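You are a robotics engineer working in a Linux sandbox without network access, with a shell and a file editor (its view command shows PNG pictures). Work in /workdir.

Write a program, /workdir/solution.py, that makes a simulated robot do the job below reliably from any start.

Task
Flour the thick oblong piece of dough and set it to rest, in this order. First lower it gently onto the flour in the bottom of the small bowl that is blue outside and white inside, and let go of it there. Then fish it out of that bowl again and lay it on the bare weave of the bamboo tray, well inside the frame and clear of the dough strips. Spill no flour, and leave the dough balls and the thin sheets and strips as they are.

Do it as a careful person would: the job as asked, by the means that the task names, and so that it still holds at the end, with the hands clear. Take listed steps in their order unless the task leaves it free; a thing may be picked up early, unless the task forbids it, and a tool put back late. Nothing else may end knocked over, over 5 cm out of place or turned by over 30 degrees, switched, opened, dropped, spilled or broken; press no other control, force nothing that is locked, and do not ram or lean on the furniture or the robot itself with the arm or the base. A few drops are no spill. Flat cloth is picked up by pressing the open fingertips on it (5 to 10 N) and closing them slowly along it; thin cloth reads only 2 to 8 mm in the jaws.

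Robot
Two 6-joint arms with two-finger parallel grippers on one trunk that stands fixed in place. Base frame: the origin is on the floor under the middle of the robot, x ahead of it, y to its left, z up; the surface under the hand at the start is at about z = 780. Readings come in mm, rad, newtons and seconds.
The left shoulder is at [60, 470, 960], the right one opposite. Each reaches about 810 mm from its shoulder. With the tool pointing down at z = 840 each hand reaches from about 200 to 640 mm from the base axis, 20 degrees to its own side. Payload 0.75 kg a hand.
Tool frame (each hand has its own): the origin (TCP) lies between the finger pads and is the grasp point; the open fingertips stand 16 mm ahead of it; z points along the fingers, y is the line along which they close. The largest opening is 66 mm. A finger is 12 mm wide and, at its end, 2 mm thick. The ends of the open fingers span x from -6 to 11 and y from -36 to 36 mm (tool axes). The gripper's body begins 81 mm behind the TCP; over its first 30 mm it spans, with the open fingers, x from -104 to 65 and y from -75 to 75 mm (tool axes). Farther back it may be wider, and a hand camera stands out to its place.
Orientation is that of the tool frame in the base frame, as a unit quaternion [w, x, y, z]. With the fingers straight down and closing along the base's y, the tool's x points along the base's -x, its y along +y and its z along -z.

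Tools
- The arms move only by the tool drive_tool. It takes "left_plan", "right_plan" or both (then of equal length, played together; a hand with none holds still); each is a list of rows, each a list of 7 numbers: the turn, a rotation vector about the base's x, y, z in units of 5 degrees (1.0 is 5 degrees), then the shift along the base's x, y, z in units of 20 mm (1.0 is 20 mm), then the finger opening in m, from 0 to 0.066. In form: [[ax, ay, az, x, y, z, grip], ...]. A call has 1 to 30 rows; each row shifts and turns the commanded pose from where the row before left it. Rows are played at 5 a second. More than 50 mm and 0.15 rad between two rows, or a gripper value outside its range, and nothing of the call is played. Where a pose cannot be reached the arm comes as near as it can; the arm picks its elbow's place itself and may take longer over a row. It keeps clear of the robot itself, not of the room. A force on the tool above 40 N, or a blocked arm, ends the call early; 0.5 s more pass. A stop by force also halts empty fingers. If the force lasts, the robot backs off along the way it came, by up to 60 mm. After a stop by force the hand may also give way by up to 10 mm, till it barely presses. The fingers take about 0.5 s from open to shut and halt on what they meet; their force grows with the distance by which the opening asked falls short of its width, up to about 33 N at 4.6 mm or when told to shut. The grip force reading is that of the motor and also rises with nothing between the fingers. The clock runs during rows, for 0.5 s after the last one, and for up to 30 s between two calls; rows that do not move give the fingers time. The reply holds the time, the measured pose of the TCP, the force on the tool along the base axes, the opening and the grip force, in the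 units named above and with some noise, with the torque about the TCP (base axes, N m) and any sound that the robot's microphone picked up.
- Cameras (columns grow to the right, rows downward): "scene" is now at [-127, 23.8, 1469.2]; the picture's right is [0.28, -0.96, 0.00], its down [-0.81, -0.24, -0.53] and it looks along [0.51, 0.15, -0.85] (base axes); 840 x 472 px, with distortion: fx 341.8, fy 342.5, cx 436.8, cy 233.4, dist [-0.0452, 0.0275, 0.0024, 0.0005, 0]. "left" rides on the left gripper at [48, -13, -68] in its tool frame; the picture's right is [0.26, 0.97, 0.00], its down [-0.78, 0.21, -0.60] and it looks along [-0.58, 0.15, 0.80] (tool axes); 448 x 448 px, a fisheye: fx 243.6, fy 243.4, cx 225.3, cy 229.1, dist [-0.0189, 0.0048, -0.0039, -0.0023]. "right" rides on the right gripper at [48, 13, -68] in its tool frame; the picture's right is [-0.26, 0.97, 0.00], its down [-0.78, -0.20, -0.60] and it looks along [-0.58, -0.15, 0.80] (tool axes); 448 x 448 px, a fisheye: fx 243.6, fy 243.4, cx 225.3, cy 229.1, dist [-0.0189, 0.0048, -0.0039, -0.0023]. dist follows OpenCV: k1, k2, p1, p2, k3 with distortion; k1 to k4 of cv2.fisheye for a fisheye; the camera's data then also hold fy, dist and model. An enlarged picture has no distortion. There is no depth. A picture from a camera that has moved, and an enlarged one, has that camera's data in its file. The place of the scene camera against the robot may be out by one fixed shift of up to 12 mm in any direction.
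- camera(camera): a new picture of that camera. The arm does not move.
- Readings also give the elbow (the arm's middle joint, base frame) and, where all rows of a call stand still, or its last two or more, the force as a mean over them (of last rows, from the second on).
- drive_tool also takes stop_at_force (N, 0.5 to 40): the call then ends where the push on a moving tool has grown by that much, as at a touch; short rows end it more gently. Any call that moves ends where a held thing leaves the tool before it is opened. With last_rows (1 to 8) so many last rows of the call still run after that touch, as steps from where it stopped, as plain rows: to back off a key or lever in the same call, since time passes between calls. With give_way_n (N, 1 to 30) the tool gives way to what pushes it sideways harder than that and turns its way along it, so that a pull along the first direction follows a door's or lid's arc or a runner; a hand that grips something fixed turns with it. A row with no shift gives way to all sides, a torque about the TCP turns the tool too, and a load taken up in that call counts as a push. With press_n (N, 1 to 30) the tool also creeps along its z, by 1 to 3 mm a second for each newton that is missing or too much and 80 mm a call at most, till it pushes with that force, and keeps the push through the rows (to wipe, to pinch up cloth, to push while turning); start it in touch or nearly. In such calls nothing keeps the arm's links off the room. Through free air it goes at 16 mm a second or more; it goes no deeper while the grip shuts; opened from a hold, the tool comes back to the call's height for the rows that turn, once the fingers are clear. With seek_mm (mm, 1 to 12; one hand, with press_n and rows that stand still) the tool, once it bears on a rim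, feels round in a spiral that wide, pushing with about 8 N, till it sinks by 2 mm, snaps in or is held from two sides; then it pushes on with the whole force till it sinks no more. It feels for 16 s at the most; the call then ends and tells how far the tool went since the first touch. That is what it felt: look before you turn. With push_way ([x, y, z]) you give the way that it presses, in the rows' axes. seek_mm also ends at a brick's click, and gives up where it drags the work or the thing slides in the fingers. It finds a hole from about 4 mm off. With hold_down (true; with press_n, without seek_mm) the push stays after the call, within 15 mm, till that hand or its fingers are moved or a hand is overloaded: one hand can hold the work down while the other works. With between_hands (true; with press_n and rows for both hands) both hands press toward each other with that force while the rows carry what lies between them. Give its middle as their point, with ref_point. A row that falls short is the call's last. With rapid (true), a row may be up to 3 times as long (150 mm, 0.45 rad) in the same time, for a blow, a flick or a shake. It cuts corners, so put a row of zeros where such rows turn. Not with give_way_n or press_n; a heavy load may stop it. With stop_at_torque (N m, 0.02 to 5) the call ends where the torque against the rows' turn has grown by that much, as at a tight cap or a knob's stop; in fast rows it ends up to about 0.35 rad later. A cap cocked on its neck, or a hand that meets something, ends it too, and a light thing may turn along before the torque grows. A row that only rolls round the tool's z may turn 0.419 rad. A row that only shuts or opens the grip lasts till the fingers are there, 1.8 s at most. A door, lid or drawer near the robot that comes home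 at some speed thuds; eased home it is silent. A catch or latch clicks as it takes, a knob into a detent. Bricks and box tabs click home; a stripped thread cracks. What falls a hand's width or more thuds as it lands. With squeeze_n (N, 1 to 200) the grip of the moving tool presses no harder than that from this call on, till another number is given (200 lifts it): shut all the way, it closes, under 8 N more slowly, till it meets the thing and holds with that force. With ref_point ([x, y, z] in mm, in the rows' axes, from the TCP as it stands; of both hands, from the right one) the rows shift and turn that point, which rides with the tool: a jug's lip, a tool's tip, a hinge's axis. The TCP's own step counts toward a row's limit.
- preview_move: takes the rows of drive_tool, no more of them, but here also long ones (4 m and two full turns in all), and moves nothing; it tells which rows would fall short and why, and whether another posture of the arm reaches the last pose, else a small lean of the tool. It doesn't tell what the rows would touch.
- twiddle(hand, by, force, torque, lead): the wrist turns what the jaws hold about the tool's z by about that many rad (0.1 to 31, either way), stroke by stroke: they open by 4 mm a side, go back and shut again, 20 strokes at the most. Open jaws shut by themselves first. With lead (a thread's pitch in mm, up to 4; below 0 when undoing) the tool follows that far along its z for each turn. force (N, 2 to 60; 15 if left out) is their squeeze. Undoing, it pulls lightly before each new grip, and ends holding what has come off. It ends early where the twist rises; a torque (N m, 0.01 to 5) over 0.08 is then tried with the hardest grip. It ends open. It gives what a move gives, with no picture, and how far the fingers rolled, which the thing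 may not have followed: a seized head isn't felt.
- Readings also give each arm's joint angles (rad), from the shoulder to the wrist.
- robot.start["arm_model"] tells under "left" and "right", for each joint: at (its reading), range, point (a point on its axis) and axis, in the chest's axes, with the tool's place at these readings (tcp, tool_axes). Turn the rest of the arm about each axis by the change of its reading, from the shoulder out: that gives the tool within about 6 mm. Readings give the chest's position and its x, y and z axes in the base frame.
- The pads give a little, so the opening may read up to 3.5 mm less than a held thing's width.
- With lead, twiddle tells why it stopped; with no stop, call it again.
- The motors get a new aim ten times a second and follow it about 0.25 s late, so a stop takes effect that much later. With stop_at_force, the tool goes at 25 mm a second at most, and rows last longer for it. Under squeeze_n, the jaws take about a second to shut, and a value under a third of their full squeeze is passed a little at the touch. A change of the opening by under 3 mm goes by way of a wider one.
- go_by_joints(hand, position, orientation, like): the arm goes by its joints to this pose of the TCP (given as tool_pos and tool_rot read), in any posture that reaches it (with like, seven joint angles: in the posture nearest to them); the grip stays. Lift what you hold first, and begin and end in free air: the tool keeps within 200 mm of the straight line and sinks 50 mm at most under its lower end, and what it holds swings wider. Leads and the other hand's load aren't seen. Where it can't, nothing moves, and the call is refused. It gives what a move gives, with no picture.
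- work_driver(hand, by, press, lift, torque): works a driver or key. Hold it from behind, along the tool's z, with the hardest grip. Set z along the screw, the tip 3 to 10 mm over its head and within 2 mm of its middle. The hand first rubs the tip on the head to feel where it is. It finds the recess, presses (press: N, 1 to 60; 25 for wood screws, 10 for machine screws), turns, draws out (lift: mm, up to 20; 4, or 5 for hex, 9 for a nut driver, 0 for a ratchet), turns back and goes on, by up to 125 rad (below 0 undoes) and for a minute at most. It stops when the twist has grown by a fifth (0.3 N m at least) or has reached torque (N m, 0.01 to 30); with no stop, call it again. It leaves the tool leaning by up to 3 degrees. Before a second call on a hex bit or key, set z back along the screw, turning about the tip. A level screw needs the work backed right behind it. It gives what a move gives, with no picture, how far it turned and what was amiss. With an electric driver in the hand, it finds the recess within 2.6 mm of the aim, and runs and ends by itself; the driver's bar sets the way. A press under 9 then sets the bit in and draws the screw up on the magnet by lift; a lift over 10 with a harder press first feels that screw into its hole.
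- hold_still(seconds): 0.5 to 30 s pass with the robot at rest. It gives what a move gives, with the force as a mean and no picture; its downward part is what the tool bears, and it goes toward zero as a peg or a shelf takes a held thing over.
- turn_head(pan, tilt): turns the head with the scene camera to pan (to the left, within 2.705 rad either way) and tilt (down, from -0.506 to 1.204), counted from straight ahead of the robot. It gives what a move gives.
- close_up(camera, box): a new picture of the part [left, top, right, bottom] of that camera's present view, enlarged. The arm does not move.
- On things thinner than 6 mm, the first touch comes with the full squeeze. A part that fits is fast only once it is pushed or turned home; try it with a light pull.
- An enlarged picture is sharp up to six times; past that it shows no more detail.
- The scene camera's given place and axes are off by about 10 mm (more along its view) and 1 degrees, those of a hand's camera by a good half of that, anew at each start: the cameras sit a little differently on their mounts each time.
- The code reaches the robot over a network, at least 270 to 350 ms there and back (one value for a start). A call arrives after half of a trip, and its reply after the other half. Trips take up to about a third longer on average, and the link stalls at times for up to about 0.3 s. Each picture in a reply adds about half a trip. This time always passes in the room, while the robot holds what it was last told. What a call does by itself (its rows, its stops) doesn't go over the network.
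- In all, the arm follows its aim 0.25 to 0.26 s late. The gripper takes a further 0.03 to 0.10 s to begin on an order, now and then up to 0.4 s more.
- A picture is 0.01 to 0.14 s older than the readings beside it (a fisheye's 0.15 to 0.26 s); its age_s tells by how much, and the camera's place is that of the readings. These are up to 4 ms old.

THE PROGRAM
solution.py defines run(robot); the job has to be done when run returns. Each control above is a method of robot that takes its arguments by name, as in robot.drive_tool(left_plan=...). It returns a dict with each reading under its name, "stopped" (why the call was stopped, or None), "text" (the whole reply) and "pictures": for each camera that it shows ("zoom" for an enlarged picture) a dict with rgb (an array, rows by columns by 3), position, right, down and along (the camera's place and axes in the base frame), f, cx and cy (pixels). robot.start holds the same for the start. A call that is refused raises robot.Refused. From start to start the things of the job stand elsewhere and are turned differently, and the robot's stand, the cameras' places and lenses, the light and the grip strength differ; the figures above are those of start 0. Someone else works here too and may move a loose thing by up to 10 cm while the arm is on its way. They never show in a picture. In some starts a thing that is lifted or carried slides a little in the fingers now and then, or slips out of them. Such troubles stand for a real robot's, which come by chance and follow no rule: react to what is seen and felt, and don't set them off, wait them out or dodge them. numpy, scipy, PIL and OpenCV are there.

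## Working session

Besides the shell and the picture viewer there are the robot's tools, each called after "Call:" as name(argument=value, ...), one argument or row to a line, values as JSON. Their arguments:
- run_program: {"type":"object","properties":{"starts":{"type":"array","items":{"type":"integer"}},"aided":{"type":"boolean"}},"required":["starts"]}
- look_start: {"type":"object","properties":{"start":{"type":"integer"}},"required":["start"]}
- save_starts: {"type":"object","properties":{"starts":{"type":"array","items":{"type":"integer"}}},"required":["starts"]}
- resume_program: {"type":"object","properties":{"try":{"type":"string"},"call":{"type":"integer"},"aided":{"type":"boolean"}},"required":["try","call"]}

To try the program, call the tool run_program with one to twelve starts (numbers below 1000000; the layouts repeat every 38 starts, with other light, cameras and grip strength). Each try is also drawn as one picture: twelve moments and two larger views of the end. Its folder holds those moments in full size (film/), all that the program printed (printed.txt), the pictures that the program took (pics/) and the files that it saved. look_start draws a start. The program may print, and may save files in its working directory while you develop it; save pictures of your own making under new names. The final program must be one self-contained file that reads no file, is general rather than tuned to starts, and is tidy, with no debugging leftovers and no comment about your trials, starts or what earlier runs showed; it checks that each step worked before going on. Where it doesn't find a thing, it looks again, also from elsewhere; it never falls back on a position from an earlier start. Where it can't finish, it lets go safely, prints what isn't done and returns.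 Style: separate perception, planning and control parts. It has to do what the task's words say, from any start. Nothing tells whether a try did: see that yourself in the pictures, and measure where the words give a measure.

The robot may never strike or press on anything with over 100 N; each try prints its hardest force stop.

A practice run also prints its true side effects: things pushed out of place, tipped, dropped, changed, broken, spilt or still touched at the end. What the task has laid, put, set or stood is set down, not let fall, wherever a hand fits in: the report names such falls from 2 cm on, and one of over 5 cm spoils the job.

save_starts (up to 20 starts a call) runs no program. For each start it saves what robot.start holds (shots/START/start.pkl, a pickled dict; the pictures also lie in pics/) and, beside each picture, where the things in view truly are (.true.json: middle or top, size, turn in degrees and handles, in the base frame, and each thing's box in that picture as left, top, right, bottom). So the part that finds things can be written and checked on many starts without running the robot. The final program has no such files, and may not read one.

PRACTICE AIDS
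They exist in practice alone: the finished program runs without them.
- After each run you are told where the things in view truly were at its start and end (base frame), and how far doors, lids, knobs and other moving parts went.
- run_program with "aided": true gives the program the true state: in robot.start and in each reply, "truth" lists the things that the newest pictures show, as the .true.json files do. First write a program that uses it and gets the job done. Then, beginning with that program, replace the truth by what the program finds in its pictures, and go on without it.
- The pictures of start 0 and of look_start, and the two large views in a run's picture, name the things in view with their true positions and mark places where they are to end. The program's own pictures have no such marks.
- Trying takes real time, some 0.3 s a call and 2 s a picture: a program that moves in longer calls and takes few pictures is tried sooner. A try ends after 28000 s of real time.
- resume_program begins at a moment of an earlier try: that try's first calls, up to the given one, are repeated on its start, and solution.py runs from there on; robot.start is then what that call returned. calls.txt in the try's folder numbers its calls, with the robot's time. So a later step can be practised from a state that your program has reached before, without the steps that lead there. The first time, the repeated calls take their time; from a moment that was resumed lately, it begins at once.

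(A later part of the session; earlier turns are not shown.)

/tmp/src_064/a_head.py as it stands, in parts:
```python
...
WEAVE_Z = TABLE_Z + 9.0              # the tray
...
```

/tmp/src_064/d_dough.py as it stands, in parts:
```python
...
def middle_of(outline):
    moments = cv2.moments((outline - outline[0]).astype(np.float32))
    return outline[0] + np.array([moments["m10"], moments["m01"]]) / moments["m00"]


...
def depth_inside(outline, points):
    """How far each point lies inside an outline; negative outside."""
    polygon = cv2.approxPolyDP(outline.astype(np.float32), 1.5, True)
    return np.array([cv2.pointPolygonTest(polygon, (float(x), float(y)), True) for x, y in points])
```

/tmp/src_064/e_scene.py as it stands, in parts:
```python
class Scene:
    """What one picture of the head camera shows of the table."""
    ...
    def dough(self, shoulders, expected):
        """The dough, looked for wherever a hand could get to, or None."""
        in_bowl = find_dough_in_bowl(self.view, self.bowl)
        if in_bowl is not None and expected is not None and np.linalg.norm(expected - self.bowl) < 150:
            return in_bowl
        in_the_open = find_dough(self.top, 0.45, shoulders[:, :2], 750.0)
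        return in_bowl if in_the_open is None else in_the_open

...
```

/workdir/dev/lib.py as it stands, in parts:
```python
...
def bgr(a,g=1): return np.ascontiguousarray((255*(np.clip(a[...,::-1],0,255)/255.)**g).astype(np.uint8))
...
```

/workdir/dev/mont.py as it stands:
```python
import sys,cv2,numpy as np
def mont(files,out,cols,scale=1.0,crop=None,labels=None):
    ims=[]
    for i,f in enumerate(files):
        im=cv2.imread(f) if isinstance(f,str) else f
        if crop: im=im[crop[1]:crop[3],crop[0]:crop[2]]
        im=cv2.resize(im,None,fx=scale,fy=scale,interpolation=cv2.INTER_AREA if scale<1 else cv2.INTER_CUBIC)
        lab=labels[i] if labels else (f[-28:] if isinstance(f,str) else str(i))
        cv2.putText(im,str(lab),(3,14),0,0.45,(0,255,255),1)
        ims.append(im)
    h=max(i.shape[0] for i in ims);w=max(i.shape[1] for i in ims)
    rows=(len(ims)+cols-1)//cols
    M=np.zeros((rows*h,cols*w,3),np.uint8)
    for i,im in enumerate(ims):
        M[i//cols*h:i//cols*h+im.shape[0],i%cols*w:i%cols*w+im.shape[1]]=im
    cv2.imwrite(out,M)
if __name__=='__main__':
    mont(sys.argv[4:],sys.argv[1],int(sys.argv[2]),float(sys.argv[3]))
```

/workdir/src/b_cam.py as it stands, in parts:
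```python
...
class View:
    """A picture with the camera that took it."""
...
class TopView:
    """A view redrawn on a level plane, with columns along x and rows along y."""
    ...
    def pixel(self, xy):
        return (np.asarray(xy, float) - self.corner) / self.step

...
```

Call:
run_program(
  starts=[158,159,162,163,170,172,173,174,175,176,177,178],
)

```text
start 158: the program ran to its end; ended at 252 s after 144 calls; force stops 0; side effects: none; picture: runs/065_start158/film.png
truly, at the start (base frame, mm): flattened dough piece middle [427.0, -215.0, 784.0]; cereal bowl middle [328.0, 155.0, 814.0], turned 115.0 degrees; bamboo tray middle [730.0, 423.0, 796.0], turned -90.0 degrees; floury dough bowl middle [608.0, 58.0, 827.0], turned -90.0 degrees; dough lump middle [616.0, 74.0, 827.0]; purple spatula middle [522.0, -296.0, 784.0], turned -151.0 degrees
truly, at the end (base frame, mm): flattened dough piece middle [678.0, 464.0, 799.0]; cereal bowl middle [328.0, 155.0, 814.0], turned 115.0 degrees; bamboo tray middle [730.0, 423.0, 796.0], turned -90.0 degrees; pasta machine crank middle [503.0, -495.0, 871.0], turned to -0.0 degrees (shut 0.0, open 360.0); left wide noodle roller middle [563.0, -599.0, 887.0], turned to 0.0 degrees (shut 0.0, open 360.0); right wide noodle roller middle [562.0, -616.0, 887.0], turned to 0.0 degrees (shut 0.0, open 360.0); plain roller middle [566.0, -548.0, 880.0], turned to -0.0 degrees (shut 0.0, open 360.0); left fine noodle roller middle [561.0, -635.0, 887.0], turned to 0.0 degrees (shut 0.0, open 360.0); right fine noodle roller middle [560.0, -652.0, 887.0], turned to 0.0 degrees (shut 0.0, open 360.0); thickness dial middle [668.0, -536.0, 880.0], turned to 45.0 degrees (shut 0.0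, open 270.0)
truly, parts that move: pasta machine crank turns from 0 (shut) to 360 (open) degrees: -0 at the start, -0 to -0 on the way, -0 at the end; right wide noodle roller turns from 0 (shut) to 360 (open) degrees: 0 at the start, 0 to 0 on the way, 0 at the end; plain roller turns from 0 (shut) to 360 (open) degrees: -0 at the start, -0 to -0 on the way, -0 at the end; left fine noodle roller turns from 0 (shut) to 360 (open) degrees: 0 at the start, 0 to 0 on the way, 0 at the end; right fine noodle roller turns from 0 (shut) to 360 (open) degrees: 0 at the start, 0 to 0 on the way, 0 at the end; thickness dial turns from 0 (shut) to 270 (open) degrees: 45 at the start, 45 to 45 on the way, 45 at the end; left wide noodle roller turns from 0 (shut) to 360 (open) degrees: 0 at the start, 0 to 0 on the way, 0 at the end
Looking again, since the left hand has lost the dough.
Done: the floured dough rests on the tray's bare weave.

start 159: the program ran to its end; ended at 184 s after 103 calls; force stops 0; side effects: none; picture: runs/065_start159/film.png
truly, at the start (base frame, mm): flattened dough piece middle [427.0, -165.0, 784.0]; cereal bowl middle [304.0, 57.0, 814.0], turned -105.0 degrees; bamboo tray middle [730.0, 473.0, 796.0], turned -90.0 degrees; purple spatula middle [522.0, -246.0, 784.0], turned -151.0 degrees; floury dough bowl middle [608.0, 108.0, 827.0], turned -90.0 degrees; dough lump middle [616.0, 124.0, 827.0]; pasta machine crank middle [503.0, -445.0, 871.0], turned to -0.0 degrees (shut 0.0, open 360.0); dough sheet middle [676.0, -235.0, 782.0]
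truly, at the end (base frame, mm): flattened dough piece middle [653.0, 510.0, 797.0]; cereal bowl middle [304.0, 57.0, 814.0], turned -105.0 degrees; bamboo tray middle [730.0, 472.0, 796.0], turned -90.0 degrees; pasta machine crank middle [503.0, -445.0, 871.0], turned to -0.0 degrees (shut 0.0, open 360.0); right wide noodle roller middle [562.0, -566.0, 887.0], turned to 0.0 degrees (shut 0.0, open 360.0); left fine noodle roller middle [561.0, -585.0, 887.0], turned to 0.0 degrees (shut 0.0, open 360.0); left wide noodle roller middle [563.0, -549.0, 887.0], turned to 0.0 degrees (shut 0.0, open 360.0); right fine noodle roller middle [560.0, -602.0, 887.0], turned to 0.0 degrees (shut 0.0, open 360.0); plain roller middle [566.0, -498.0, 880.0], turned to -0.0 degrees (shut 0.0, open 360.0); thickness dial middle [668.0, -486.0, 880.0], turned to 45.0 degrees (shut 0.0, open 270.0)
truly, parts that move: pasta machine crank turns from 0 (shut) to 360 (open) degrees: -0 at the start, -0 to -0 on the way, -0 at the end; right wide noodle roller turns from 0 (shut) to 360 (open) degrees: 0 at the start, 0 to 0 on the way, 0 at the end; plain roller turns from 0 (shut) to 360 (open) degrees: -0 at the start, -0 to -0 on the way, -0 at the end; left wide noodle roller turns from 0 (shut) to 360 (open) degrees: 0 at the start, 0 to 0 on the way, 0 at the end; right fine noodle roller turns from 0 (shut) to 360 (open) degrees: 0 at the start, 0 to 0 on the way, 0 at the end; thickness dial turns from 0 (shut) to 270 (open) degrees: 45 at the start, 45 to 45 on the way, 45 at the end; left fine noodle roller turns from 0 (shut) to 360 (open) degrees: 0 at the start, 0 to 0 on the way, 0 at the end
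Done: the floured dough rests on the tray's bare weave.

start 162: the program ran to its end; ended at 170 s after 94 calls; force stops 0; side effects: none; picture: runs/065_start162/film.png
truly, at the start (base frame, mm): flattened dough piece middle [427.0, -215.0, 784.0]; cereal bowl middle [350.0, -80.0, 814.0], turned -52.0 degrees; bamboo tray middle [730.0, 423.0, 796.0], turned -90.0 degrees; floury dough bowl middle [608.0, 58.0, 827.0], turned -90.0 degrees; dough lump middle [616.0, 74.0, 827.0]; purple spatula middle [522.0, -296.0, 784.0], turned -151.0 degrees; pasta machine crank middle [503.0, -495.0, 871.0], turned to -0.0 degrees (shut 0.0, open 360.0)
truly, at the end (base frame, mm): flattened dough piece middle [669.0, 464.0, 797.0]; cereal bowl middle [350.0, -80.0, 814.0], turned -52.0 degrees; bamboo tray middle [730.0, 423.0, 796.0], turned -90.0 degrees; pasta machine crank middle [503.0, -495.0, 871.0], turned to -0.0 degrees (shut 0.0, open 360.0); left wide noodle roller middle [563.0, -599.0, 887.0], turned to 0.0 degrees (shut 0.0, open 360.0); right wide noodle roller middle [562.0, -616.0, 887.0], turned to 0.0 degrees (shut 0.0, open 360.0); left fine noodle roller middle [561.0, -635.0, 887.0], turned to 0.0 degrees (shut 0.0, open 360.0); plain roller middle [566.0, -548.0, 880.0], turned to -0.0 degrees (shut 0.0, open 360.0); right fine noodle roller middle [560.0, -652.0, 887.0], turned to 0.0 degrees (shut 0.0, open 360.0); thickness dial middle [668.0, -536.0, 880.0], turned to 45.0 degrees (shut 0.0, open 270.0)
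truly, parts that move: pasta machine crank turns from 0 (shut) to 360 (open) degrees: -0 at the start, -0 to -0 on the way, -0 at the end; left wide noodle roller turns from 0 (shut) to 360 (open) degrees: 0 at the start, 0 to 0 on the way, 0 at the end; right wide noodle roller turns from 0 (shut) to 360 (open) degrees: 0 at the start, 0 to 0 on the way, 0 at the end; plain roller turns from 0 (shut) to 360 (open) degrees: -0 at the start, -0 to -0 on the way, -0 at the end; right fine noodle roller turns from 0 (shut) to 360 (open) degrees: 0 at the start, 0 to 0 on the way, 0 at the end; thickness dial turns from 0 (shut) to 270 (open) degrees: 45 at the start, 45 to 45 on the way, 45 at the end; left fine noodle roller turns from 0 (shut) to 360 (open) degrees: 0 at the start, 0 to 0 on the way, 0 at the end
Done: the floured dough rests on the tray's bare weave.

start 163: the program ran to its end; ended at 286 s after 165 calls; force stops 0; side effects: none; picture: runs/065_start163/film.png
truly, at the start (base frame, mm): flattened dough piece middle [427.0, -265.0, 784.0]; cereal bowl middle [324.0, 48.0, 814.0], turned -136.0 degrees; bamboo tray middle [743.0, 414.0, 796.0], turned 89.0 degrees; floury dough bowl middle [608.0, 8.0, 827.0], turned -90.0 degrees; dough lump middle [616.0, 24.0, 827.0]; purple spatula middle [522.0, -346.0, 784.0], turned -151.0 degrees; rested dough strip middle [610.0, 443.0, 791.0], its own corners [[689.0, 426.0, 790.0], [689.0, 453.0, 791.0], [532.0, 460.0, 791.0], [531.0, 433.0, 791.0]], 100% lying open; rested dough strip middle [622.0, 481.0, 791.0], its own corners [[711.0, 465.0, 790.0], [710.0, 495.0, 791.0], [533.0, 496.0, 791.0], [534.0, 465.0, 791.0]], 100% lying open
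truly, at the end (base frame, mm): flattened dough piece middle [617.0, 360.0, 797.0]; cereal bowl middle [324.0, 48.0, 814.0], turned -136.0 degrees; bamboo tray middle [743.0, 414.0, 796.0], turned 89.0 degrees; pasta machine crank middle [503.0, -545.0, 871.0], turned to -0.0 degrees (shut 0.0, open 360.0); plain roller middle [566.0, -598.0, 880.0], turned to -0.0 degrees (shut 0.0, open 360.0); left wide noodle roller middle [563.0, -650.0, 887.0], turned to 0.0 degrees (shut 0.0, open 360.0); right wide noodle roller middle [562.0, -667.0, 887.0], turned to 0.0 degrees (shut 0.0, open 360.0); left fine noodle roller middle [561.0, -685.0, 887.0], turned to 0.0 degrees (shut 0.0, open 360.0); right fine noodle roller middle [560.0, -702.0, 887.0], turned to 0.0 degrees (shut 0.0, open 360.0); thickness dial middle [668.0, -586.0, 880.0], turned to 45.0 degrees (shut 0.0, open 270.0); rested dough strip middle [608.0, 519.0, 791.0], its own corners [[682.0, 504.0, 790.0], [682.0, 530.0, 790.0], [534.0, 534.0, 790.0], [533.0, 508.0, 790.0]], 100% lying open; rested dough strip middle [620.0, 557.0, 791.0], its own corners [[702.0, 538.0, 791.0], [703.0, 566.0, 791.0], [537.0, 576.0, 790.0], [536.0, 547.0, 791.0]], 100% lying open; purple spatula middle [522.0, -346.0, 784.0], turned -151.0 degrees; rested dough strip middle [622.0, 481.0, 791.0], its own corners [[711.0, 465.0, 790.0], [710.0, 496.0, 791.0], [534.0, 496.0, 791.0], [534.0, 466.0, 791.0]], 100% lying open; rested dough strip middle [610.0, 443.0, 791.0], its own corners [[689.0, 426.0, 790.0], [689.0, 453.0, 791.0], [532.0, 460.0, 791.0], [531.0, 433.0, 791.0]], 100% lying open
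truly, parts that move: pasta machine crank turns from 0 (shut) to 360 (open) degrees: -0 at the start, -0 to -0 on the way, -0 at the end; plain roller turns from 0 (shut) to 360 (open) degrees: -0 at the start, -0 to -0 on the way, -0 at the end; right wide noodle roller turns from 0 (shut) to 360 (open) degrees: 0 at the start, 0 to 0 on the way, 0 at the end; left wide noodle roller turns from 0 (shut) to 360 (open) degrees: 0 at the start, 0 to 0 on the way, 0 at the end; left fine noodle roller turns from 0 (shut) to 360 (open) degrees: 0 at the start, 0 to 0 on the way, 0 at the end; right fine noodle roller turns from 0 (shut) to 360 (open) degrees: 0 at the start, 0 to 0 on the way, 0 at the end; thickness dial turns from 0 (shut) to 270 (open) degrees: 45 at the start, 45 to 45 on the way, 45 at the end
Done: the floured dough rests on the tray's bare weave.

start 170: the program ran to its end; ended at 167 s after 96 calls; force stops 0; side effects: none; picture: runs/065_start170/film.png
truly, at the start (base frame, mm): flattened dough piece middle [427.0, -215.0, 784.0]; cereal bowl middle [284.0, 14.0, 814.0], turned -42.0 degrees; bamboo tray middle [730.0, 422.0, 796.0], turned -90.0 degrees; dough lump middle [616.0, 74.0, 827.0]; floury dough bowl middle [608.0, 58.0, 827.0], turned -90.0 degrees; purple spatula middle [522.0, -296.0, 784.0], turned -151.0 degrees
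truly, at the end (base frame, mm): flattened dough piece middle [655.0, 477.0, 799.0]; cereal bowl middle [284.0, 14.0, 814.0], turned -42.0 degrees; bamboo tray middle [730.0, 422.0, 796.0], turned -90.0 degrees; pasta machine crank middle [503.0, -495.0, 871.0], turned to -0.0 degrees (shut 0.0, open 360.0); left wide noodle roller middle [563.0, -600.0, 887.0], turned to 0.0 degrees (shut 0.0, open 360.0); right wide noodle roller middle [562.0, -617.0, 887.0], turned to 0.0 degrees (shut 0.0, open 360.0); plain roller middle [566.0, -548.0, 880.0], turned to -0.0 degrees (shut 0.0, open 360.0); left fine noodle roller middle [561.0, -635.0, 887.0], turned to 0.0 degrees (shut 0.0, open 360.0); right fine noodle roller middle [560.0, -652.0, 887.0], turned to 0.0 degrees (shut 0.0, open 360.0); thickness dial middle [668.0, -536.0, 880.0], turned to 45.0 degrees (shut 0.0, open 270.0)
truly, parts that move: pasta machine crank turns from 0 (shut) to 360 (open) degrees: -0 at the start, -0 to -0 on the way, -0 at the end; left wide noodle roller turns from 0 (shut) to 360 (open) degrees: 0 at the start, 0 to 0 on the way, 0 at the end; right wide noodle roller turns from 0 (shut) to 360 (open) degrees: 0 at the start, 0 to 0 on the way, 0 at the end; plain roller turns from 0 (shut) to 360 (open) degrees: -0 at the start, -0 to -0 on the way, -0 at the end; left fine noodle roller turns from 0 (shut) to 360 (open) degrees: 0 at the start, 0 to 0 on the way, 0 at the end; right fine noodle roller turns from 0 (shut) to 360 (open) degrees: 0 at the start, 0 to 0 on the way, 0 at the end; thickness dial turns from 0 (shut) to 270 (open) degrees: 45 at the start, 45 to 45 on the way, 45 at the end
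Done: the floured dough rests on the tray's bare weave.

start 172: the program ran to its end; ended at 166 s after 92 calls; force stops 0; side effects: none; picture: runs/065_start172/film.png
truly, at the start (base frame, mm): flattened dough piece middle [427.0, -215.0, 784.0]; cereal bowl middle [301.0, 7.0, 814.0], turned -88.0 degrees; bamboo tray middle [745.0, 433.0, 796.0], turned 95.0 degrees; floury dough bowl middle [608.0, 58.0, 827.0], turned -90.0 degrees; dough lump middle [616.0, 74.0, 827.0]; purple spatula middle [522.0, -296.0, 784.0], turned -151.0 degrees
truly, at the end (base frame, mm): flattened dough piece middle [652.0, 359.0, 797.0]; cereal bowl middle [301.0, 7.0, 814.0], turned -88.0 degrees; bamboo tray middle [745.0, 433.0, 796.0], turned 95.0 degrees; pasta machine crank middle [503.0, -495.0, 871.0], turned to -0.0 degrees (shut 0.0, open 360.0); left wide noodle roller middle [563.0, -600.0, 887.0], turned to 0.0 degrees (shut 0.0, open 360.0); right wide noodle roller middle [562.0, -617.0, 887.0], turned to 0.0 degrees (shut 0.0, open 360.0); plain roller middle [566.0, -548.0, 880.0], turned to -0.0 degrees (shut 0.0, open 360.0); left fine noodle roller middle [561.0, -635.0, 887.0], turned to 0.0 degrees (shut 0.0, open 360.0); right fine noodle roller middle [560.0, -652.0, 887.0], turned to 0.0 degrees (shut 0.0, open 360.0); thickness dial middle [668.0, -536.0, 880.0], turned to 45.0 degrees (shut 0.0, open 270.0); rested dough strip middle [599.0, 524.0, 791.0], its own corners [[675.0, 516.0, 790.0], [672.0, 542.0, 790.0], [524.0, 530.0, 790.0], [527.0, 505.0, 790.0]], 100% lying open; rested dough strip middle [607.0, 562.0, 791.0], its own corners [[691.0, 551.0, 791.0], [689.0, 580.0, 791.0], [524.0, 573.0, 790.0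], [525.0, 544.0, 791.0]], 100% lying open; rested dough strip middle [618.0, 487.0, 791.0], its own corners [[707.0, 480.0, 790.0], [704.0, 511.0, 791.0], [528.0, 493.0, 791.0], [532.0, 462.0, 791.0]], 100% lying open; rested dough strip middle [610.0, 448.0, 791.0], its own corners [[690.0, 439.0, 790.0], [688.0, 466.0, 791.0], [530.0, 456.0, 791.0], [532.0, 430.0, 791.0]], 100% lying open
truly, parts that move: pasta machine crank turns from 0 (shut) to 360 (open) degrees: -0 at the start, -0 to -0 on the way, -0 at the end; left wide noodle roller turns from 0 (shut) to 360 (open) degrees: 0 at the start, 0 to 0 on the way, 0 at the end; right wide noodle roller turns from 0 (shut) to 360 (open) degrees: 0 at the start, 0 to 0 on the way, 0 at the end; plain roller turns from 0 (shut) to 360 (open) degrees: -0 at the start, -0 to -0 on the way, -0 at the end; left fine noodle roller turns from 0 (shut) to 360 (open) degrees: 0 at the start, 0 to 0 on the way, 0 at the end; right fine noodle roller turns from 0 (shut) to 360 (open) degrees: 0 at the start, 0 to 0 on the way, 0 at the end; thickness dial turns from 0 (shut) to 270 (open) degrees: 45 at the start, 45 to 45 on the way, 45 at the end
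Done: the floured dough rests on the tray's bare weave.

start 173: the program ran to its end; ended at 158 s after 94 calls; force stops 0; side effects: none; picture: runs/065_start173/film.png
truly, at the start (base frame, mm): flattened dough piece middle [427.0, -215.0, 784.0]; cereal bowl middle [285.0, -27.0, 814.0], turned -70.0 degrees; bamboo tray middle [700.0, 452.0, 796.0], turned 92.0 degrees; purple spatula middle [522.0, -296.0, 784.0], turned -151.0 degrees; floury dough bowl middle [608.0, 58.0, 827.0], turned -90.0 degrees
truly, at the end (base frame, mm): flattened dough piece middle [594.0, 371.0, 799.0]; cereal bowl middle [285.0, -27.0, 814.0], turned -70.0 degrees; bamboo tray middle [700.0, 452.0, 796.0], turned 92.0 degrees; pasta machine crank middle [503.0, -495.0, 871.0], turned to -0.0 degrees (shut 0.0, open 360.0); left wide noodle roller middle [563.0, -600.0, 887.0], turned to 0.0 degrees (shut 0.0, open 360.0); right wide noodle roller middle [562.0, -617.0, 887.0], turned to 0.0 degrees (shut 0.0, open 360.0); plain roller middle [566.0, -548.0, 880.0], turned to -0.0 degrees (shut 0.0, open 360.0); left fine noodle roller middle [561.0, -635.0, 887.0], turned to 0.0 degrees (shut 0.0, open 360.0); right fine noodle roller middle [560.0, -652.0, 887.0], turned to 0.0 degrees (shut 0.0, open 360.0); rested dough strip middle [559.0, 550.0, 791.0], its own corners [[634.0, 538.0, 790.0], [633.0, 564.0, 790.0], [484.0, 560.0, 790.0], [485.0, 534.0, 790.0]], 100% lying open; rested dough strip middle [569.0, 588.0, 791.0], its own corners [[652.0, 573.0, 791.0], [651.0, 602.0, 791.0], [486.0, 602.0, 790.0], [486.0, 573.0, 791.0]], 100% lying open; rested dough strip middle [575.0, 512.0, 791.0], its own corners [[665.0, 501.0, 790.0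], [663.0, 531.0, 791.0], [486.0, 522.0, 791.0], [488.0, 492.0, 791.0]], 100% lying open; rested dough strip middle [566.0, 474.0, 791.0], its own corners [[645.0, 461.0, 790.0], [644.0, 488.0, 791.0], [487.0, 486.0, 791.0], [487.0, 459.0, 791.0]], 100% lying open; thickness dial middle [668.0, -536.0, 880.0], turned to 45.0 degrees (shut 0.0, open 270.0)
truly, parts that move: pasta machine crank turns from 0 (shut) to 360 (open) degrees: -0 at the start, -0 to -0 on the way, -0 at the end; right wide noodle roller turns from 0 (shut) to 360 (open) degrees: 0 at the start, 0 to 0 on the way, 0 at the end; plain roller turns from 0 (shut) to 360 (open) degrees: -0 at the start, -0 to -0 on the way, -0 at the end; right fine noodle roller turns from 0 (shut) to 360 (open) degrees: 0 at the start, 0 to 0 on the way, 0 at the end; left wide noodle roller turns from 0 (shut) to 360 (open) degrees: 0 at the start, 0 to 0 on the way, 0 at the end; thickness dial turns from 0 (shut) to 270 (open) degrees: 45 at the start, 45 to 45 on the way, 45 at the end; left fine noodle roller turns from 0 (shut) to 360 (open) degrees: 0 at the start, 0 to 0 on the way, 0 at the end
Done: the floured dough rests on the tray's bare weave.

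start 174: the program ran to its end; ended at 161 s after 91 calls; force stops 0; side effects: none; picture: runs/065_start174/film.png
truly, at the start (base frame, mm): flattened dough piece middle [427.0, -215.0, 784.0]; cereal bowl middle [277.0, 59.0, 814.0], turned 2.0 degrees; bamboo tray middle [731.0, 456.0, 796.0], turned 86.0 degrees; floury dough bowl middle [608.0, 58.0, 827.0], turned -90.0 degrees; dough lump middle [616.0, 74.0, 827.0]; purple spatula middle [522.0, -296.0, 784.0], turned -151.0 degrees; rested dough strip middle [600.0, 491.0, 791.0], its own corners [[677.0, 470.0, 790.0], [679.0, 497.0, 791.0], [522.0, 511.0, 791.0], [520.0, 484.0, 791.0]], 100% lying open
truly, at the end (base frame, mm): flattened dough piece middle [602.0, 382.0, 797.0]; cereal bowl middle [277.0, 59.0, 814.0], turned 2.0 degrees; bamboo tray middle [731.0, 456.0, 796.0], turned 86.0 degrees; pasta machine crank middle [503.0, -495.0, 871.0], turned to -0.0 degrees (shut 0.0, open 360.0); left wide noodle roller middle [563.0, -600.0, 887.0], turned to 0.0 degrees (shut 0.0, open 360.0); right wide noodle roller middle [562.0, -617.0, 887.0], turned to 0.0 degrees (shut 0.0, open 360.0); left fine noodle roller middle [561.0, -635.0, 887.0], turned to 0.0 degrees (shut 0.0, open 360.0); plain roller middle [566.0, -548.0, 880.0], turned to -0.0 degrees (shut 0.0, open 360.0); right fine noodle roller middle [560.0, -652.0, 887.0], turned to 0.0 degrees (shut 0.0, open 360.0); rested dough strip middle [601.0, 567.0, 791.0], its own corners [[674.0, 549.0, 790.0], [676.0, 575.0, 790.0], [527.0, 585.0, 790.0], [526.0, 559.0, 790.0]], 100% lying open; thickness dial middle [668.0, -536.0, 880.0], turned to 45.0 degrees (shut 0.0, open 270.0); rested dough strip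 middle [600.0, 491.0, 791.0], its own corners [[677.0, 470.0, 790.0], [679.0, 497.0, 791.0], [522.0, 511.0, 791.0], [520.0, 484.0, 791.0]], 100% lying open; rested dough strip middle [613.0, 528.0, 791.0], its own corners [[701.0, 508.0, 790.0], [702.0, 539.0, 791.0], [525.0, 548.0, 791.0], [524.0, 517.0, 791.0]], 100% lying open; rested dough strip middle [614.0, 605.0, 791.0], its own corners [[695.0, 581.0, 791.0], [698.0, 610.0, 791.0], [533.0, 627.0, 790.0], [530.0, 598.0, 791.0]], 100% lying open
truly, parts that move: pasta machine crank turns from 0 (shut) to 360 (open) degrees: -0 at the start, -0 to -0 on the way, -0 at the end; left wide noodle roller turns from 0 (shut) to 360 (open) degrees: 0 at the start, 0 to 0 on the way, 0 at the end; right wide noodle roller turns from 0 (shut) to 360 (open) degrees: 0 at the start, 0 to 0 on the way, 0 at the end; plain roller turns from 0 (shut) to 360 (open) degrees: -0 at the start, -0 to -0 on the way, -0 at the end; left fine noodle roller turns from 0 (shut) to 360 (open) degrees: 0 at the start, 0 to 0 on the way, 0 at the end; right fine noodle roller turns from 0 (shut) to 360 (open) degrees: 0 at the start, 0 to 0 on the way, 0 at the end; thickness dial turns from 0 (shut) to 270 (open) degrees: 45 at the start, 45 to 45 on the way, 45 at the end
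Done: the floured dough rests on the tray's bare weave.

start 175: the program ran to its end; ended at 169 s after 96 calls; force stops 0; side effects: none; picture: runs/065_start175/film.png
truly, at the start (base frame, mm): flattened dough piece middle [427.0, -215.0, 784.0]; cereal bowl middle [310.0, -8.0, 814.0], turned -112.0 degrees; bamboo tray middle [719.0, 419.0, 796.0], turned -87.0 degrees; purple spatula middle [522.0, -296.0, 784.0], turned -151.0 degrees; floury dough bowl middle [608.0, 58.0, 827.0], turned -90.0 degrees; dough lump middle [616.0, 74.0, 827.0]
truly, at the end (base frame, mm): flattened dough piece middle [642.0, 444.0, 796.0]; cereal bowl middle [310.0, -8.0, 814.0], turned -112.0 degrees; bamboo tray middle [719.0, 419.0, 796.0], turned -87.0 degrees; pasta machine crank middle [503.0, -495.0, 871.0], turned to -0.0 degrees (shut 0.0, open 360.0); left wide noodle roller middle [563.0, -600.0, 887.0], turned to 0.0 degrees (shut 0.0, open 360.0); right wide noodle roller middle [562.0, -617.0, 887.0], turned to 0.0 degrees (shut 0.0, open 360.0); plain roller middle [566.0, -548.0, 880.0], turned to -0.0 degrees (shut 0.0, open 360.0); left fine noodle roller middle [561.0, -635.0, 887.0], turned to 0.0 degrees (shut 0.0, open 360.0); right fine noodle roller middle [560.0, -652.0, 887.0], turned to 0.0 degrees (shut 0.0, open 360.0); thickness dial middle [668.0, -536.0, 880.0], turned to 45.0 degrees (shut 0.0, open 270.0)
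truly, parts that move: pasta machine crank turns from 0 (shut) to 360 (open) degrees: -0 at the start, -0 to -0 on the way, -0 at the end; plain roller turns from 0 (shut) to 360 (open) degrees: -0 at the start, -0 to -0 on the way, -0 at the end; thickness dial turns from 0 (shut) to 270 (open) degrees: 45 at the start, 45 to 45 on the way, 45 at the end; left wide noodle roller turns from 0 (shut) to 360 (open) degrees: 0 at the start, 0 to 0 on the way, 0 at the end; right wide noodle roller turns from 0 (shut) to 360 (open) degrees: 0 at the start, 0 to 0 on the way, 0 at the end; right fine noodle roller turns from 0 (shut) to 360 (open) degrees: 0 at the start, 0 to 0 on the way, 0 at the end; left fine noodle roller turns from 0 (shut) to 360 (open) degrees: 0 at the start, 0 to 0 on the way, 0 at the end
Done: the floured dough rests on the tray's bare weave.

start 176: the program ran to its end; ended at 213 s after 121 calls; force stops 0; side effects: none; picture: runs/065_start176/film.png
truly, at the start (base frame, mm): flattened dough piece middle [427.0, -215.0, 784.0]; cereal bowl middle [376.0, 146.0, 814.0], turned -96.0 degrees; bamboo tray middle [730.0, 423.0, 796.0], turned -90.0 degrees; floury dough bowl middle [608.0, 58.0, 827.0], turned -90.0 degrees; dough lump middle [616.0, 74.0, 827.0]; purple spatula middle [522.0, -296.0, 784.0], turned -151.0 degrees
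truly, at the end (base frame, mm): flattened dough piece middle [673.0, 480.0, 797.0]; cereal bowl middle [376.0, 146.0, 814.0], turned -96.0 degrees; bamboo tray middle [730.0, 423.0, 796.0], turned -90.0 degrees; pasta machine crank middle [503.0, -495.0, 871.0], turned to -0.0 degrees (shut 0.0, open 360.0); left wide noodle roller middle [563.0, -599.0, 887.0], turned to 0.0 degrees (shut 0.0, open 360.0); right wide noodle roller middle [562.0, -616.0, 887.0], turned to 0.0 degrees (shut 0.0, open 360.0); plain roller middle [566.0, -548.0, 880.0], turned to -0.0 degrees (shut 0.0, open 360.0); left fine noodle roller middle [561.0, -635.0, 887.0], turned to 0.0 degrees (shut 0.0, open 360.0); right fine noodle roller middle [560.0, -652.0, 887.0], turned to 0.0 degrees (shut 0.0, open 360.0); thickness dial middle [668.0, -536.0, 880.0], turned to 45.0 degrees (shut 0.0, open 270.0)
truly, parts that move: pasta machine crank turns from 0 (shut) to 360 (open) degrees: -0 at the start, -0 to -0 on the way, -0 at the end; right wide noodle roller turns from 0 (shut) to 360 (open) degrees: 0 at the start, 0 to 0 on the way, 0 at the end; plain roller turns from 0 (shut) to 360 (open) degrees: -0 at the start, -0 to -0 on the way, -0 at the end; right fine noodle roller turns from 0 (shut) to 360 (open) degrees: 0 at the start, 0 to 0 on the way, 0 at the end; thickness dial turns from 0 (shut) to 270 (open) degrees: 45 at the start, 45 to 45 on the way, 45 at the end; left wide noodle roller turns from 0 (shut) to 360 (open) degrees: 0 at the start, 0 to 0 on the way, 0 at the end; left fine noodle roller turns from 0 (shut) to 360 (open) degrees: 0 at the start, 0 to 0 on the way, 0 at the end
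Done: the floured dough rests on the tray's bare weave.

start 177: the program ran to its end; ended at 244 s after 144 calls; force stops 0; side effects: none; picture: runs/065_start177/film.png
truly, at the start (base frame, mm): flattened dough piece middle [427.0, -215.0, 784.0]; cereal bowl middle [347.0, 143.0, 814.0], turned -83.0 degrees; bamboo tray middle [683.0, 469.0, 796.0], turned -89.0 degrees; floury dough bowl middle [608.0, 58.0, 827.0], turned -90.0 degrees; dough lump middle [616.0, 74.0, 827.0]
truly, at the end (base frame, mm): flattened dough piece middle [622.0, 493.0, 797.0]; cereal bowl middle [347.0, 143.0, 814.0], turned -83.0 degrees; bamboo tray middle [683.0, 469.0, 796.0], turned -89.0 degrees; pasta machine crank middle [503.0, -495.0, 871.0], turned to -0.0 degrees (shut 0.0, open 360.0); left wide noodle roller middle [563.0, -600.0, 887.0], turned to 0.0 degrees (shut 0.0, open 360.0); right wide noodle roller middle [562.0, -617.0, 887.0], turned to 0.0 degrees (shut 0.0, open 360.0); left fine noodle roller middle [561.0, -635.0, 887.0], turned to 0.0 degrees (shut 0.0, open 360.0); plain roller middle [566.0, -548.0, 880.0], turned to -0.0 degrees (shut 0.0, open 360.0); right fine noodle roller middle [560.0, -652.0, 887.0], turned to 0.0 degrees (shut 0.0, open 360.0); thickness dial middle [668.0, -536.0, 880.0], turned to 45.0 degrees (shut 0.0, open 270.0)
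truly, parts that move: pasta machine crank turns from 0 (shut) to 360 (open) degrees: -0 at the start, -0 to -0 on the way, -0 at the end; right wide noodle roller turns from 0 (shut) to 360 (open) degrees: 0 at the start, 0 to 0 on the way, 0 at the end; plain roller turns from 0 (shut) to 360 (open) degrees: -0 at the start, -0 to -0 on the way, -0 at the end; right fine noodle roller turns from 0 (shut) to 360 (open) degrees: 0 at the start, 0 to 0 on the way, 0 at the end; thickness dial turns from 0 (shut) to 270 (open) degrees: 45 at the start, 45 to 45 on the way, 45 at the end; left wide noodle roller turns from 0 (shut) to 360 (open) degrees: 0 at the start, 0 to 0 on the way, 0 at the end; left fine noodle roller turns from 0 (shut) to 360 (open) degrees: 0 at the start, 0 to 0 on the way, 0 at the end
Looking again, since the left hand has lost the dough.
Done: the floured dough rests on the tray's bare weave.

start 178: the program ran to its end; ended at 227 s after 124 calls; force stops 0; side effects: none; picture: runs/065_start178/film.png
truly, at the start (base frame, mm): flattened dough piece middle [427.0, -215.0, 784.0]; cereal bowl middle [366.0, 116.0, 814.0], turned -90.0 degrees; bamboo tray middle [748.0, 445.0, 796.0], turned -92.0 degrees; floury dough bowl middle [608.0, 58.0, 827.0], turned -90.0 degrees; dough lump middle [616.0, 74.0, 827.0]
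truly, at the end (base frame, mm): flattened dough piece middle [688.0, 447.0, 797.0]; cereal bowl middle [366.0, 116.0, 814.0], turned -90.0 degrees; bamboo tray middle [748.0, 444.0, 796.0], turned -92.0 degrees; pasta machine crank middle [503.0, -495.0, 871.0], turned to -0.0 degrees (shut 0.0, open 360.0); left wide noodle roller middle [563.0, -600.0, 887.0], turned to 0.0 degrees (shut 0.0, open 360.0); right wide noodle roller middle [562.0, -617.0, 887.0], turned to 0.0 degrees (shut 0.0, open 360.0); left fine noodle roller middle [561.0, -635.0, 887.0], turned to 0.0 degrees (shut 0.0, open 360.0); plain roller middle [566.0, -548.0, 880.0], turned to -0.0 degrees (shut 0.0, open 360.0); right fine noodle roller middle [560.0, -652.0, 887.0], turned to 0.0 degrees (shut 0.0, open 360.0); thickness dial middle [668.0, -536.0, 880.0], turned to 45.0 degrees (shut 0.0, open 270.0)
truly, parts that move: pasta machine crank turns from 0 (shut) to 360 (open) degrees: -0 at the start, -0 to -0 on the way, -0 at the end; right wide noodle roller turns from 0 (shut) to 360 (open) degrees: 0 at the start, 0 to 0 on the way, 0 at the end; plain roller turns from 0 (shut) to 360 (open) degrees: -0 at the start, -0 to -0 on the way, -0 at the end; right fine noodle roller turns from 0 (shut) to 360 (open) degrees: 0 at the start, 0 to 0 on the way, 0 at the end; thickness dial turns from 0 (shut) to 270 (open) degrees: 45 at the start, 45 to 45 on the way, 45 at the end; left wide noodle roller turns from 0 (shut) to 360 (open) degrees: 0 at the start, 0 to 0 on the way, 0 at the end; left fine noodle roller turns from 0 (shut) to 360 (open) degrees: 0 at the start, 0 to 0 on the way, 0 at the end
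Done: the floured dough rests on the tray's bare weave.
```

View /workdir/runs/065_start163/film.png

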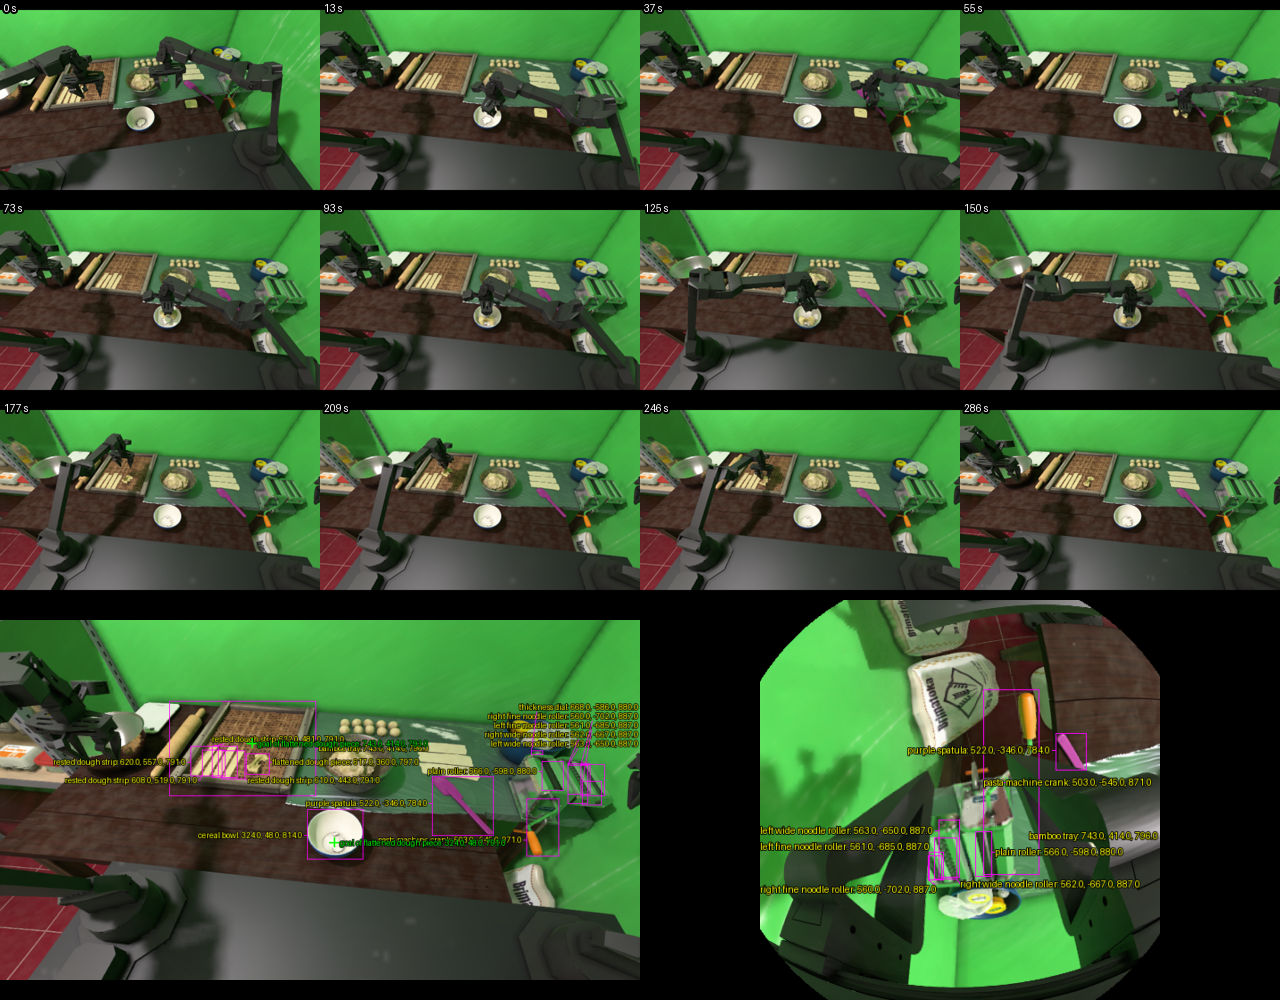

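```bash
cd /workdir; sed -n 85,170p runs/065_start163/calls.txt | cut -c1-150; ls runs/065_start163/pics | grep png | tr '\n' ' '
```

```text
85 148.6 s drive_tool
86 149.8 s drive_tool
87 151.3 s drive_tool
88 154.6 s drive_tool
89 157.8 s drive_tool
90 158.2 s close_up
91 160.2 s drive_tool
92 161.4 s drive_tool
93 162.7 s drive_tool
94 163.9 s drive_tool
95 165.2 s drive_tool
96 166.4 s drive_tool
97 167.6 s drive_tool
98 171.8 s drive_tool
99 175.0 s drive_tool
100 176.6 s drive_tool
101 179.7 s drive_tool
102 180.1 s close_up
103 184.4 s drive_tool
104 184.8 s camera
105 186.5 s drive_tool
106 186.9 s camera
107 188.8 s drive_tool
108 189.1 s camera
109 190.7 s drive_tool
110 191.0 s camera
111 192.7 s drive_tool
112 194.2 s drive_tool
113 195.2 s drive_tool
114 198.7 s drive_tool
115 199.8 s drive_tool
116 201.6 s drive_tool
117 202.9 s hold_still
118 204.2 s hold_still
119 206.1 s drive_tool
120 207.5 s drive_tool
121 209.4 s drive_tool
122 210.6 s drive_tool
123 211.7 s drive_tool
124 212.0 s close_up
125 214.2 s drive_tool
126 215.6 s drive_tool
127 216.8 s drive_tool
128 218.1 s drive_tool
129 219.3 s drive_tool
130 220.6 s drive_tool
131 221.7 s drive_tool
132 225.9 s drive_tool
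133 229.0 s drive_tool
134 230.4 s drive_tool
135 233.3 s drive_tool
136 233.6 s close_up
137 237.7 s drive_tool
138 238.0 s camera
139 239.8 s drive_tool
140 240.2 s camera
141 242.0 s drive_tool
142 242.4 s camera
143 243.9 s drive_tool
144 244.2 s camera
145 245.9 s drive_tool
146 247.1 s drive_tool
147 248.4 s drive_tool
148 249.4 s drive_tool
149 258.0 s drive_tool
150 259.6 s drive_tool
151 261.7 s drive_tool
152 263.4 s drive_tool
153 264.7 s drive_tool
154 265.8 s drive_tool
155 266.1 s close_up
156 268.6 s drive_tool
157 269.8 s drive_tool
158 271.1 s drive_tool
159 272.3 s drive_tool
160 273.5 s drive_tool
161 277.4 s drive_tool
162 280.4 s drive_tool
163 282.0 s drive_tool
164 285.0 s drive_tool
165 285.4 s close_up
000_left.png 000_right.png 000_scene.png 005_scene.png 006_zoom.png 009_right.png 011_right.png 014_right.png 016_right.png 020_right.png 023_right.png 025_right.png 027_right.png 030_right.png 032_right.png 050_right.png 054_right.png 056_right.png 058_right.png 074_zoom.png 076_left.png 079_left.png 081_left.png 084_left.png 088_left.png 089_zoom.png 091_left.png 092_zoom.png 112_zoom.png 126_zoom.png 128_left.png 131_left.png 133_left.png 135_left.png 151_zoom.png 165_zoom.png 167_left.png 169_left.png 171_left.png 173_left.png 186_zoom.png 197_zoom.png 
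```

```bash
cd /workdir && cat dev/lib.py | head -60
```

```text
import glob,pickle,json,sys,time
for f in sorted(glob.glob('/workdir/src/*.py')): exec(open(f).read())
from mont import mont
np.set_printoptions(precision=2,suppress=True,linewidth=200)
def start(s): return pickle.load(open(f'/workdir/shots/{s}/start.pkl','rb'))
def truth(s):
    T={}
    for c in ['scene','left','right']:
        for t in json.load(open(f'/workdir/shots/{s%38}/pics/000_{c}.true.json'))['things']: T.setdefault(t['name'],t)
    return T
def log(run): return pickle.load(open(f'/workdir/runs/{run}/log.pkl','rb'))
def pics(L,cam): return [(i,r['pictures'][cam]) for i,(n,k,r) in enumerate(L) if cam in r.get('pictures',{})]
def pose(r,h):
    q=r[h+'_tool_rot']; return np.array(r[h+'_tool_pos'],float),Rotation.from_quat(list(q[1:])+[q[0]]).as_matrix()
def last(L,i):
    while 'left_tool_pos' not in L[i][2]: i-=1
    return L[i][2]
def bgr(a,g=1): return np.ascontiguousarray((255*(np.clip(a[...,::-1],0,255)/255.)**g).astype(np.uint8))
class _Lk: pass
def hview(L,i):
    """hand view of call i as the program had it"""
    side,p=list(L[i][2]['pictures'].items())[0]
    lk=_Lk(); lk.readings=L[0][2]; a=Arm(lk,side)
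    d=p.get('dbg')
    if d is None:
        d=dict([q['dbg'] for j,q in pics(L,side) if j<i and 'dbg' in q][-1]); d['gap']=last(L,i)[side+'_finger_gap']; d['loaded']=d['gap']<15
    a.camera.error=d['mount']; a.error=HandError(a.shoulder,d['err'])
    return a.view(Shot(p,d['gap'],d['loaded']))
def true(L,i,name='flatt'):
    for j in range(i%len(L),-1,-1):
        for t in L[j][2].get('truth') or []:
            if t['name'].startswith(name): return t
def gray(f,lo,hi): return cv2.applyColorMap(np.clip((f-lo)/(hi-lo)*255,0,255).astype(np.uint8),cv2.COLORMAP_TURBO)
```

```bash
cd /workdir && cat runs/065_start163/pics/126_zoom.json; echo; cat dev/mont.py; cat >> dev/lib.py <<'E'
def filepic(path):
    d=json.load(open(path[:-4]+'.json')); d['rgb']=cv2.imread(path)[...,::-1].copy(); return d
E
```

```text
{"position": [-111.3, 9.7, 1483.7], "right": [0.1005, -0.9949, 0.0], "down": [-0.7466, -0.0754, -0.661], "along": [0.6576, 0.0664, -0.7504], "f": 690.6, "cx": 464.6, "cy": 233.5, "age_s": 0.02}
import sys,cv2,numpy as np
def mont(files,out,cols,scale=1.0,crop=None,labels=None):
    ims=[]
    for i,f in enumerate(files):
        im=cv2.imread(f) if isinstance(f,str) else f
        if crop: im=im[crop[1]:crop[3],crop[0]:crop[2]]
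        im=cv2.resize(im,None,fx=scale,fy=scale,interpolation=cv2.INTER_AREA if scale<1 else cv2.INTER_CUBIC)
        lab=labels[i] if labels else (f[-28:] if isinstance(f,str) else str(i))
        cv2.putText(im,str(lab),(3,14),0,0.45,(0,255,255),1)
        ims.append(im)
    h=max(i.shape[0] for i in ims);w=max(i.shape[1] for i in ims)
    rows=(len(ims)+cols-1)//cols
    M=np.zeros((rows*h,cols*w,3),np.uint8)
    for i,im in enumerate(ims):
        M[i//cols*h:i//cols*h+im.shape[0],i%cols*w:i%cols*w+im.shape[1]]=im
    cv2.imwrite(out,M)
if __name__=='__main__':
    mont(sys.argv[4:],sys.argv[1],int(sys.argv[2]),float(sys.argv[3]))
```

```bash
cd /workdir/dev && cat > fin.py <<'E'
from lib import *
ims=[];labs=[]
for f in sys.argv[1:]:
    p=filepic(f); sc=Scene(View(p))
    d=sc.dough(np.array([[60,470,960.],[60,-470,960.]]),None)
    c=middle_of(d.outline)
    top=TopView(sc.view,c,170.,WEAVE_Z,0.85)
    im=bgr(top.rgb,0.8)
    cv2.polylines(im,[np.round(top.pixel(sc.weave)).astype(np.int32)],True,(255,255,0),1)
    cv2.polylines(im,[np.round(top.pixel(d.outline)).astype(np.int32)],True,(0,0,255),1)
    dep=depth_inside(sc.weave,d.outline).min()
    ims.append(np.ascontiguousarray(im[::-1])); labs.append(f"{f.split('/')[-3]} {dep:.0f}")
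    print(f,c,dep)
mont(ims,'/tmp/m.png',min(4,len(ims)),1.0 if len(ims)<5 else 0.8,labels=labs)
E
python fin.py ../runs/065_start163/pics/{126,165,197}_zoom.png
```

```text
../runs/065_start163/pics/126_zoom.png [665.35 380.05] 8.246211251235321
../runs/065_start163/pics/165_zoom.png [647.65 392.71] 6.0
../runs/065_start163/pics/197_zoom.png [644.22 364.67] 34.0
```

View /tmp/m.png

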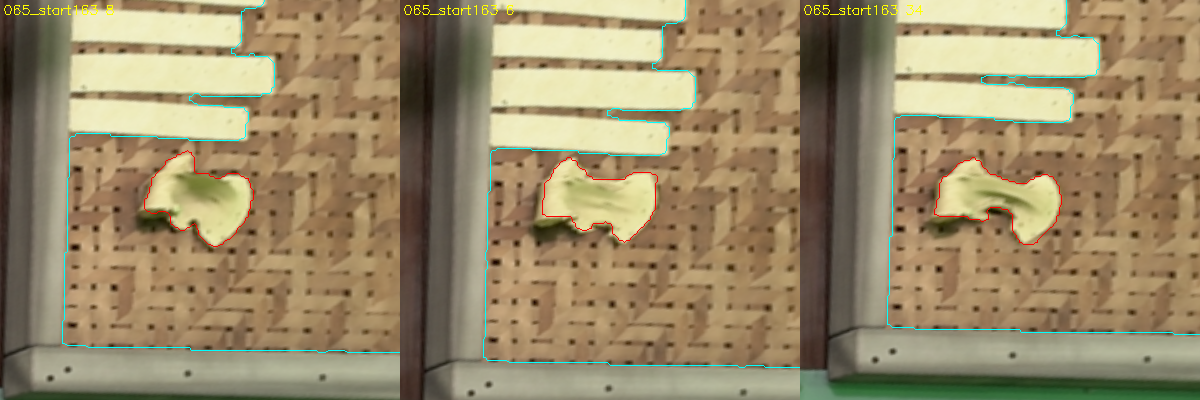

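```bash
cd /workdir/dev && python fin.py $(for d in ../runs/065_*; do ls $d/pics/*_zoom.png | tail -1; done)
```

```text
../runs/065_start158/pics/173_zoom.png [679.1  466.05] 68.41052550594829
../runs/065_start159/pics/126_zoom.png [664.53 520.17] 84.0
../runs/065_start162/pics/117_zoom.png [653.07 480.71] 74.43117626371358
../runs/065_start163/pics/197_zoom.png [644.22 364.67] 34.0
../runs/065_start170/pics/119_zoom.png [631.9  476.18] 81.47201256569151
../runs/065_start172/pics/114_zoom.png [662.58 343.68] 46.0
../runs/065_start173/pics/116_zoom.png [554.48 344.46] 46.0
../runs/065_start174/pics/113_zoom.png [615.47 376.26] 34.0
../runs/065_start175/pics/119_zoom.png [636.97 436.34] 78.0
../runs/065_start176/pics/148_zoom.png [666.27 487.11] 81.60882305241266
../runs/065_start177/pics/173_zoom.png [601.05 490.92] 63.56099432828282
../runs/065_start178/pics/151_zoom.png [710.92 466.38] 55.31726674375732
```

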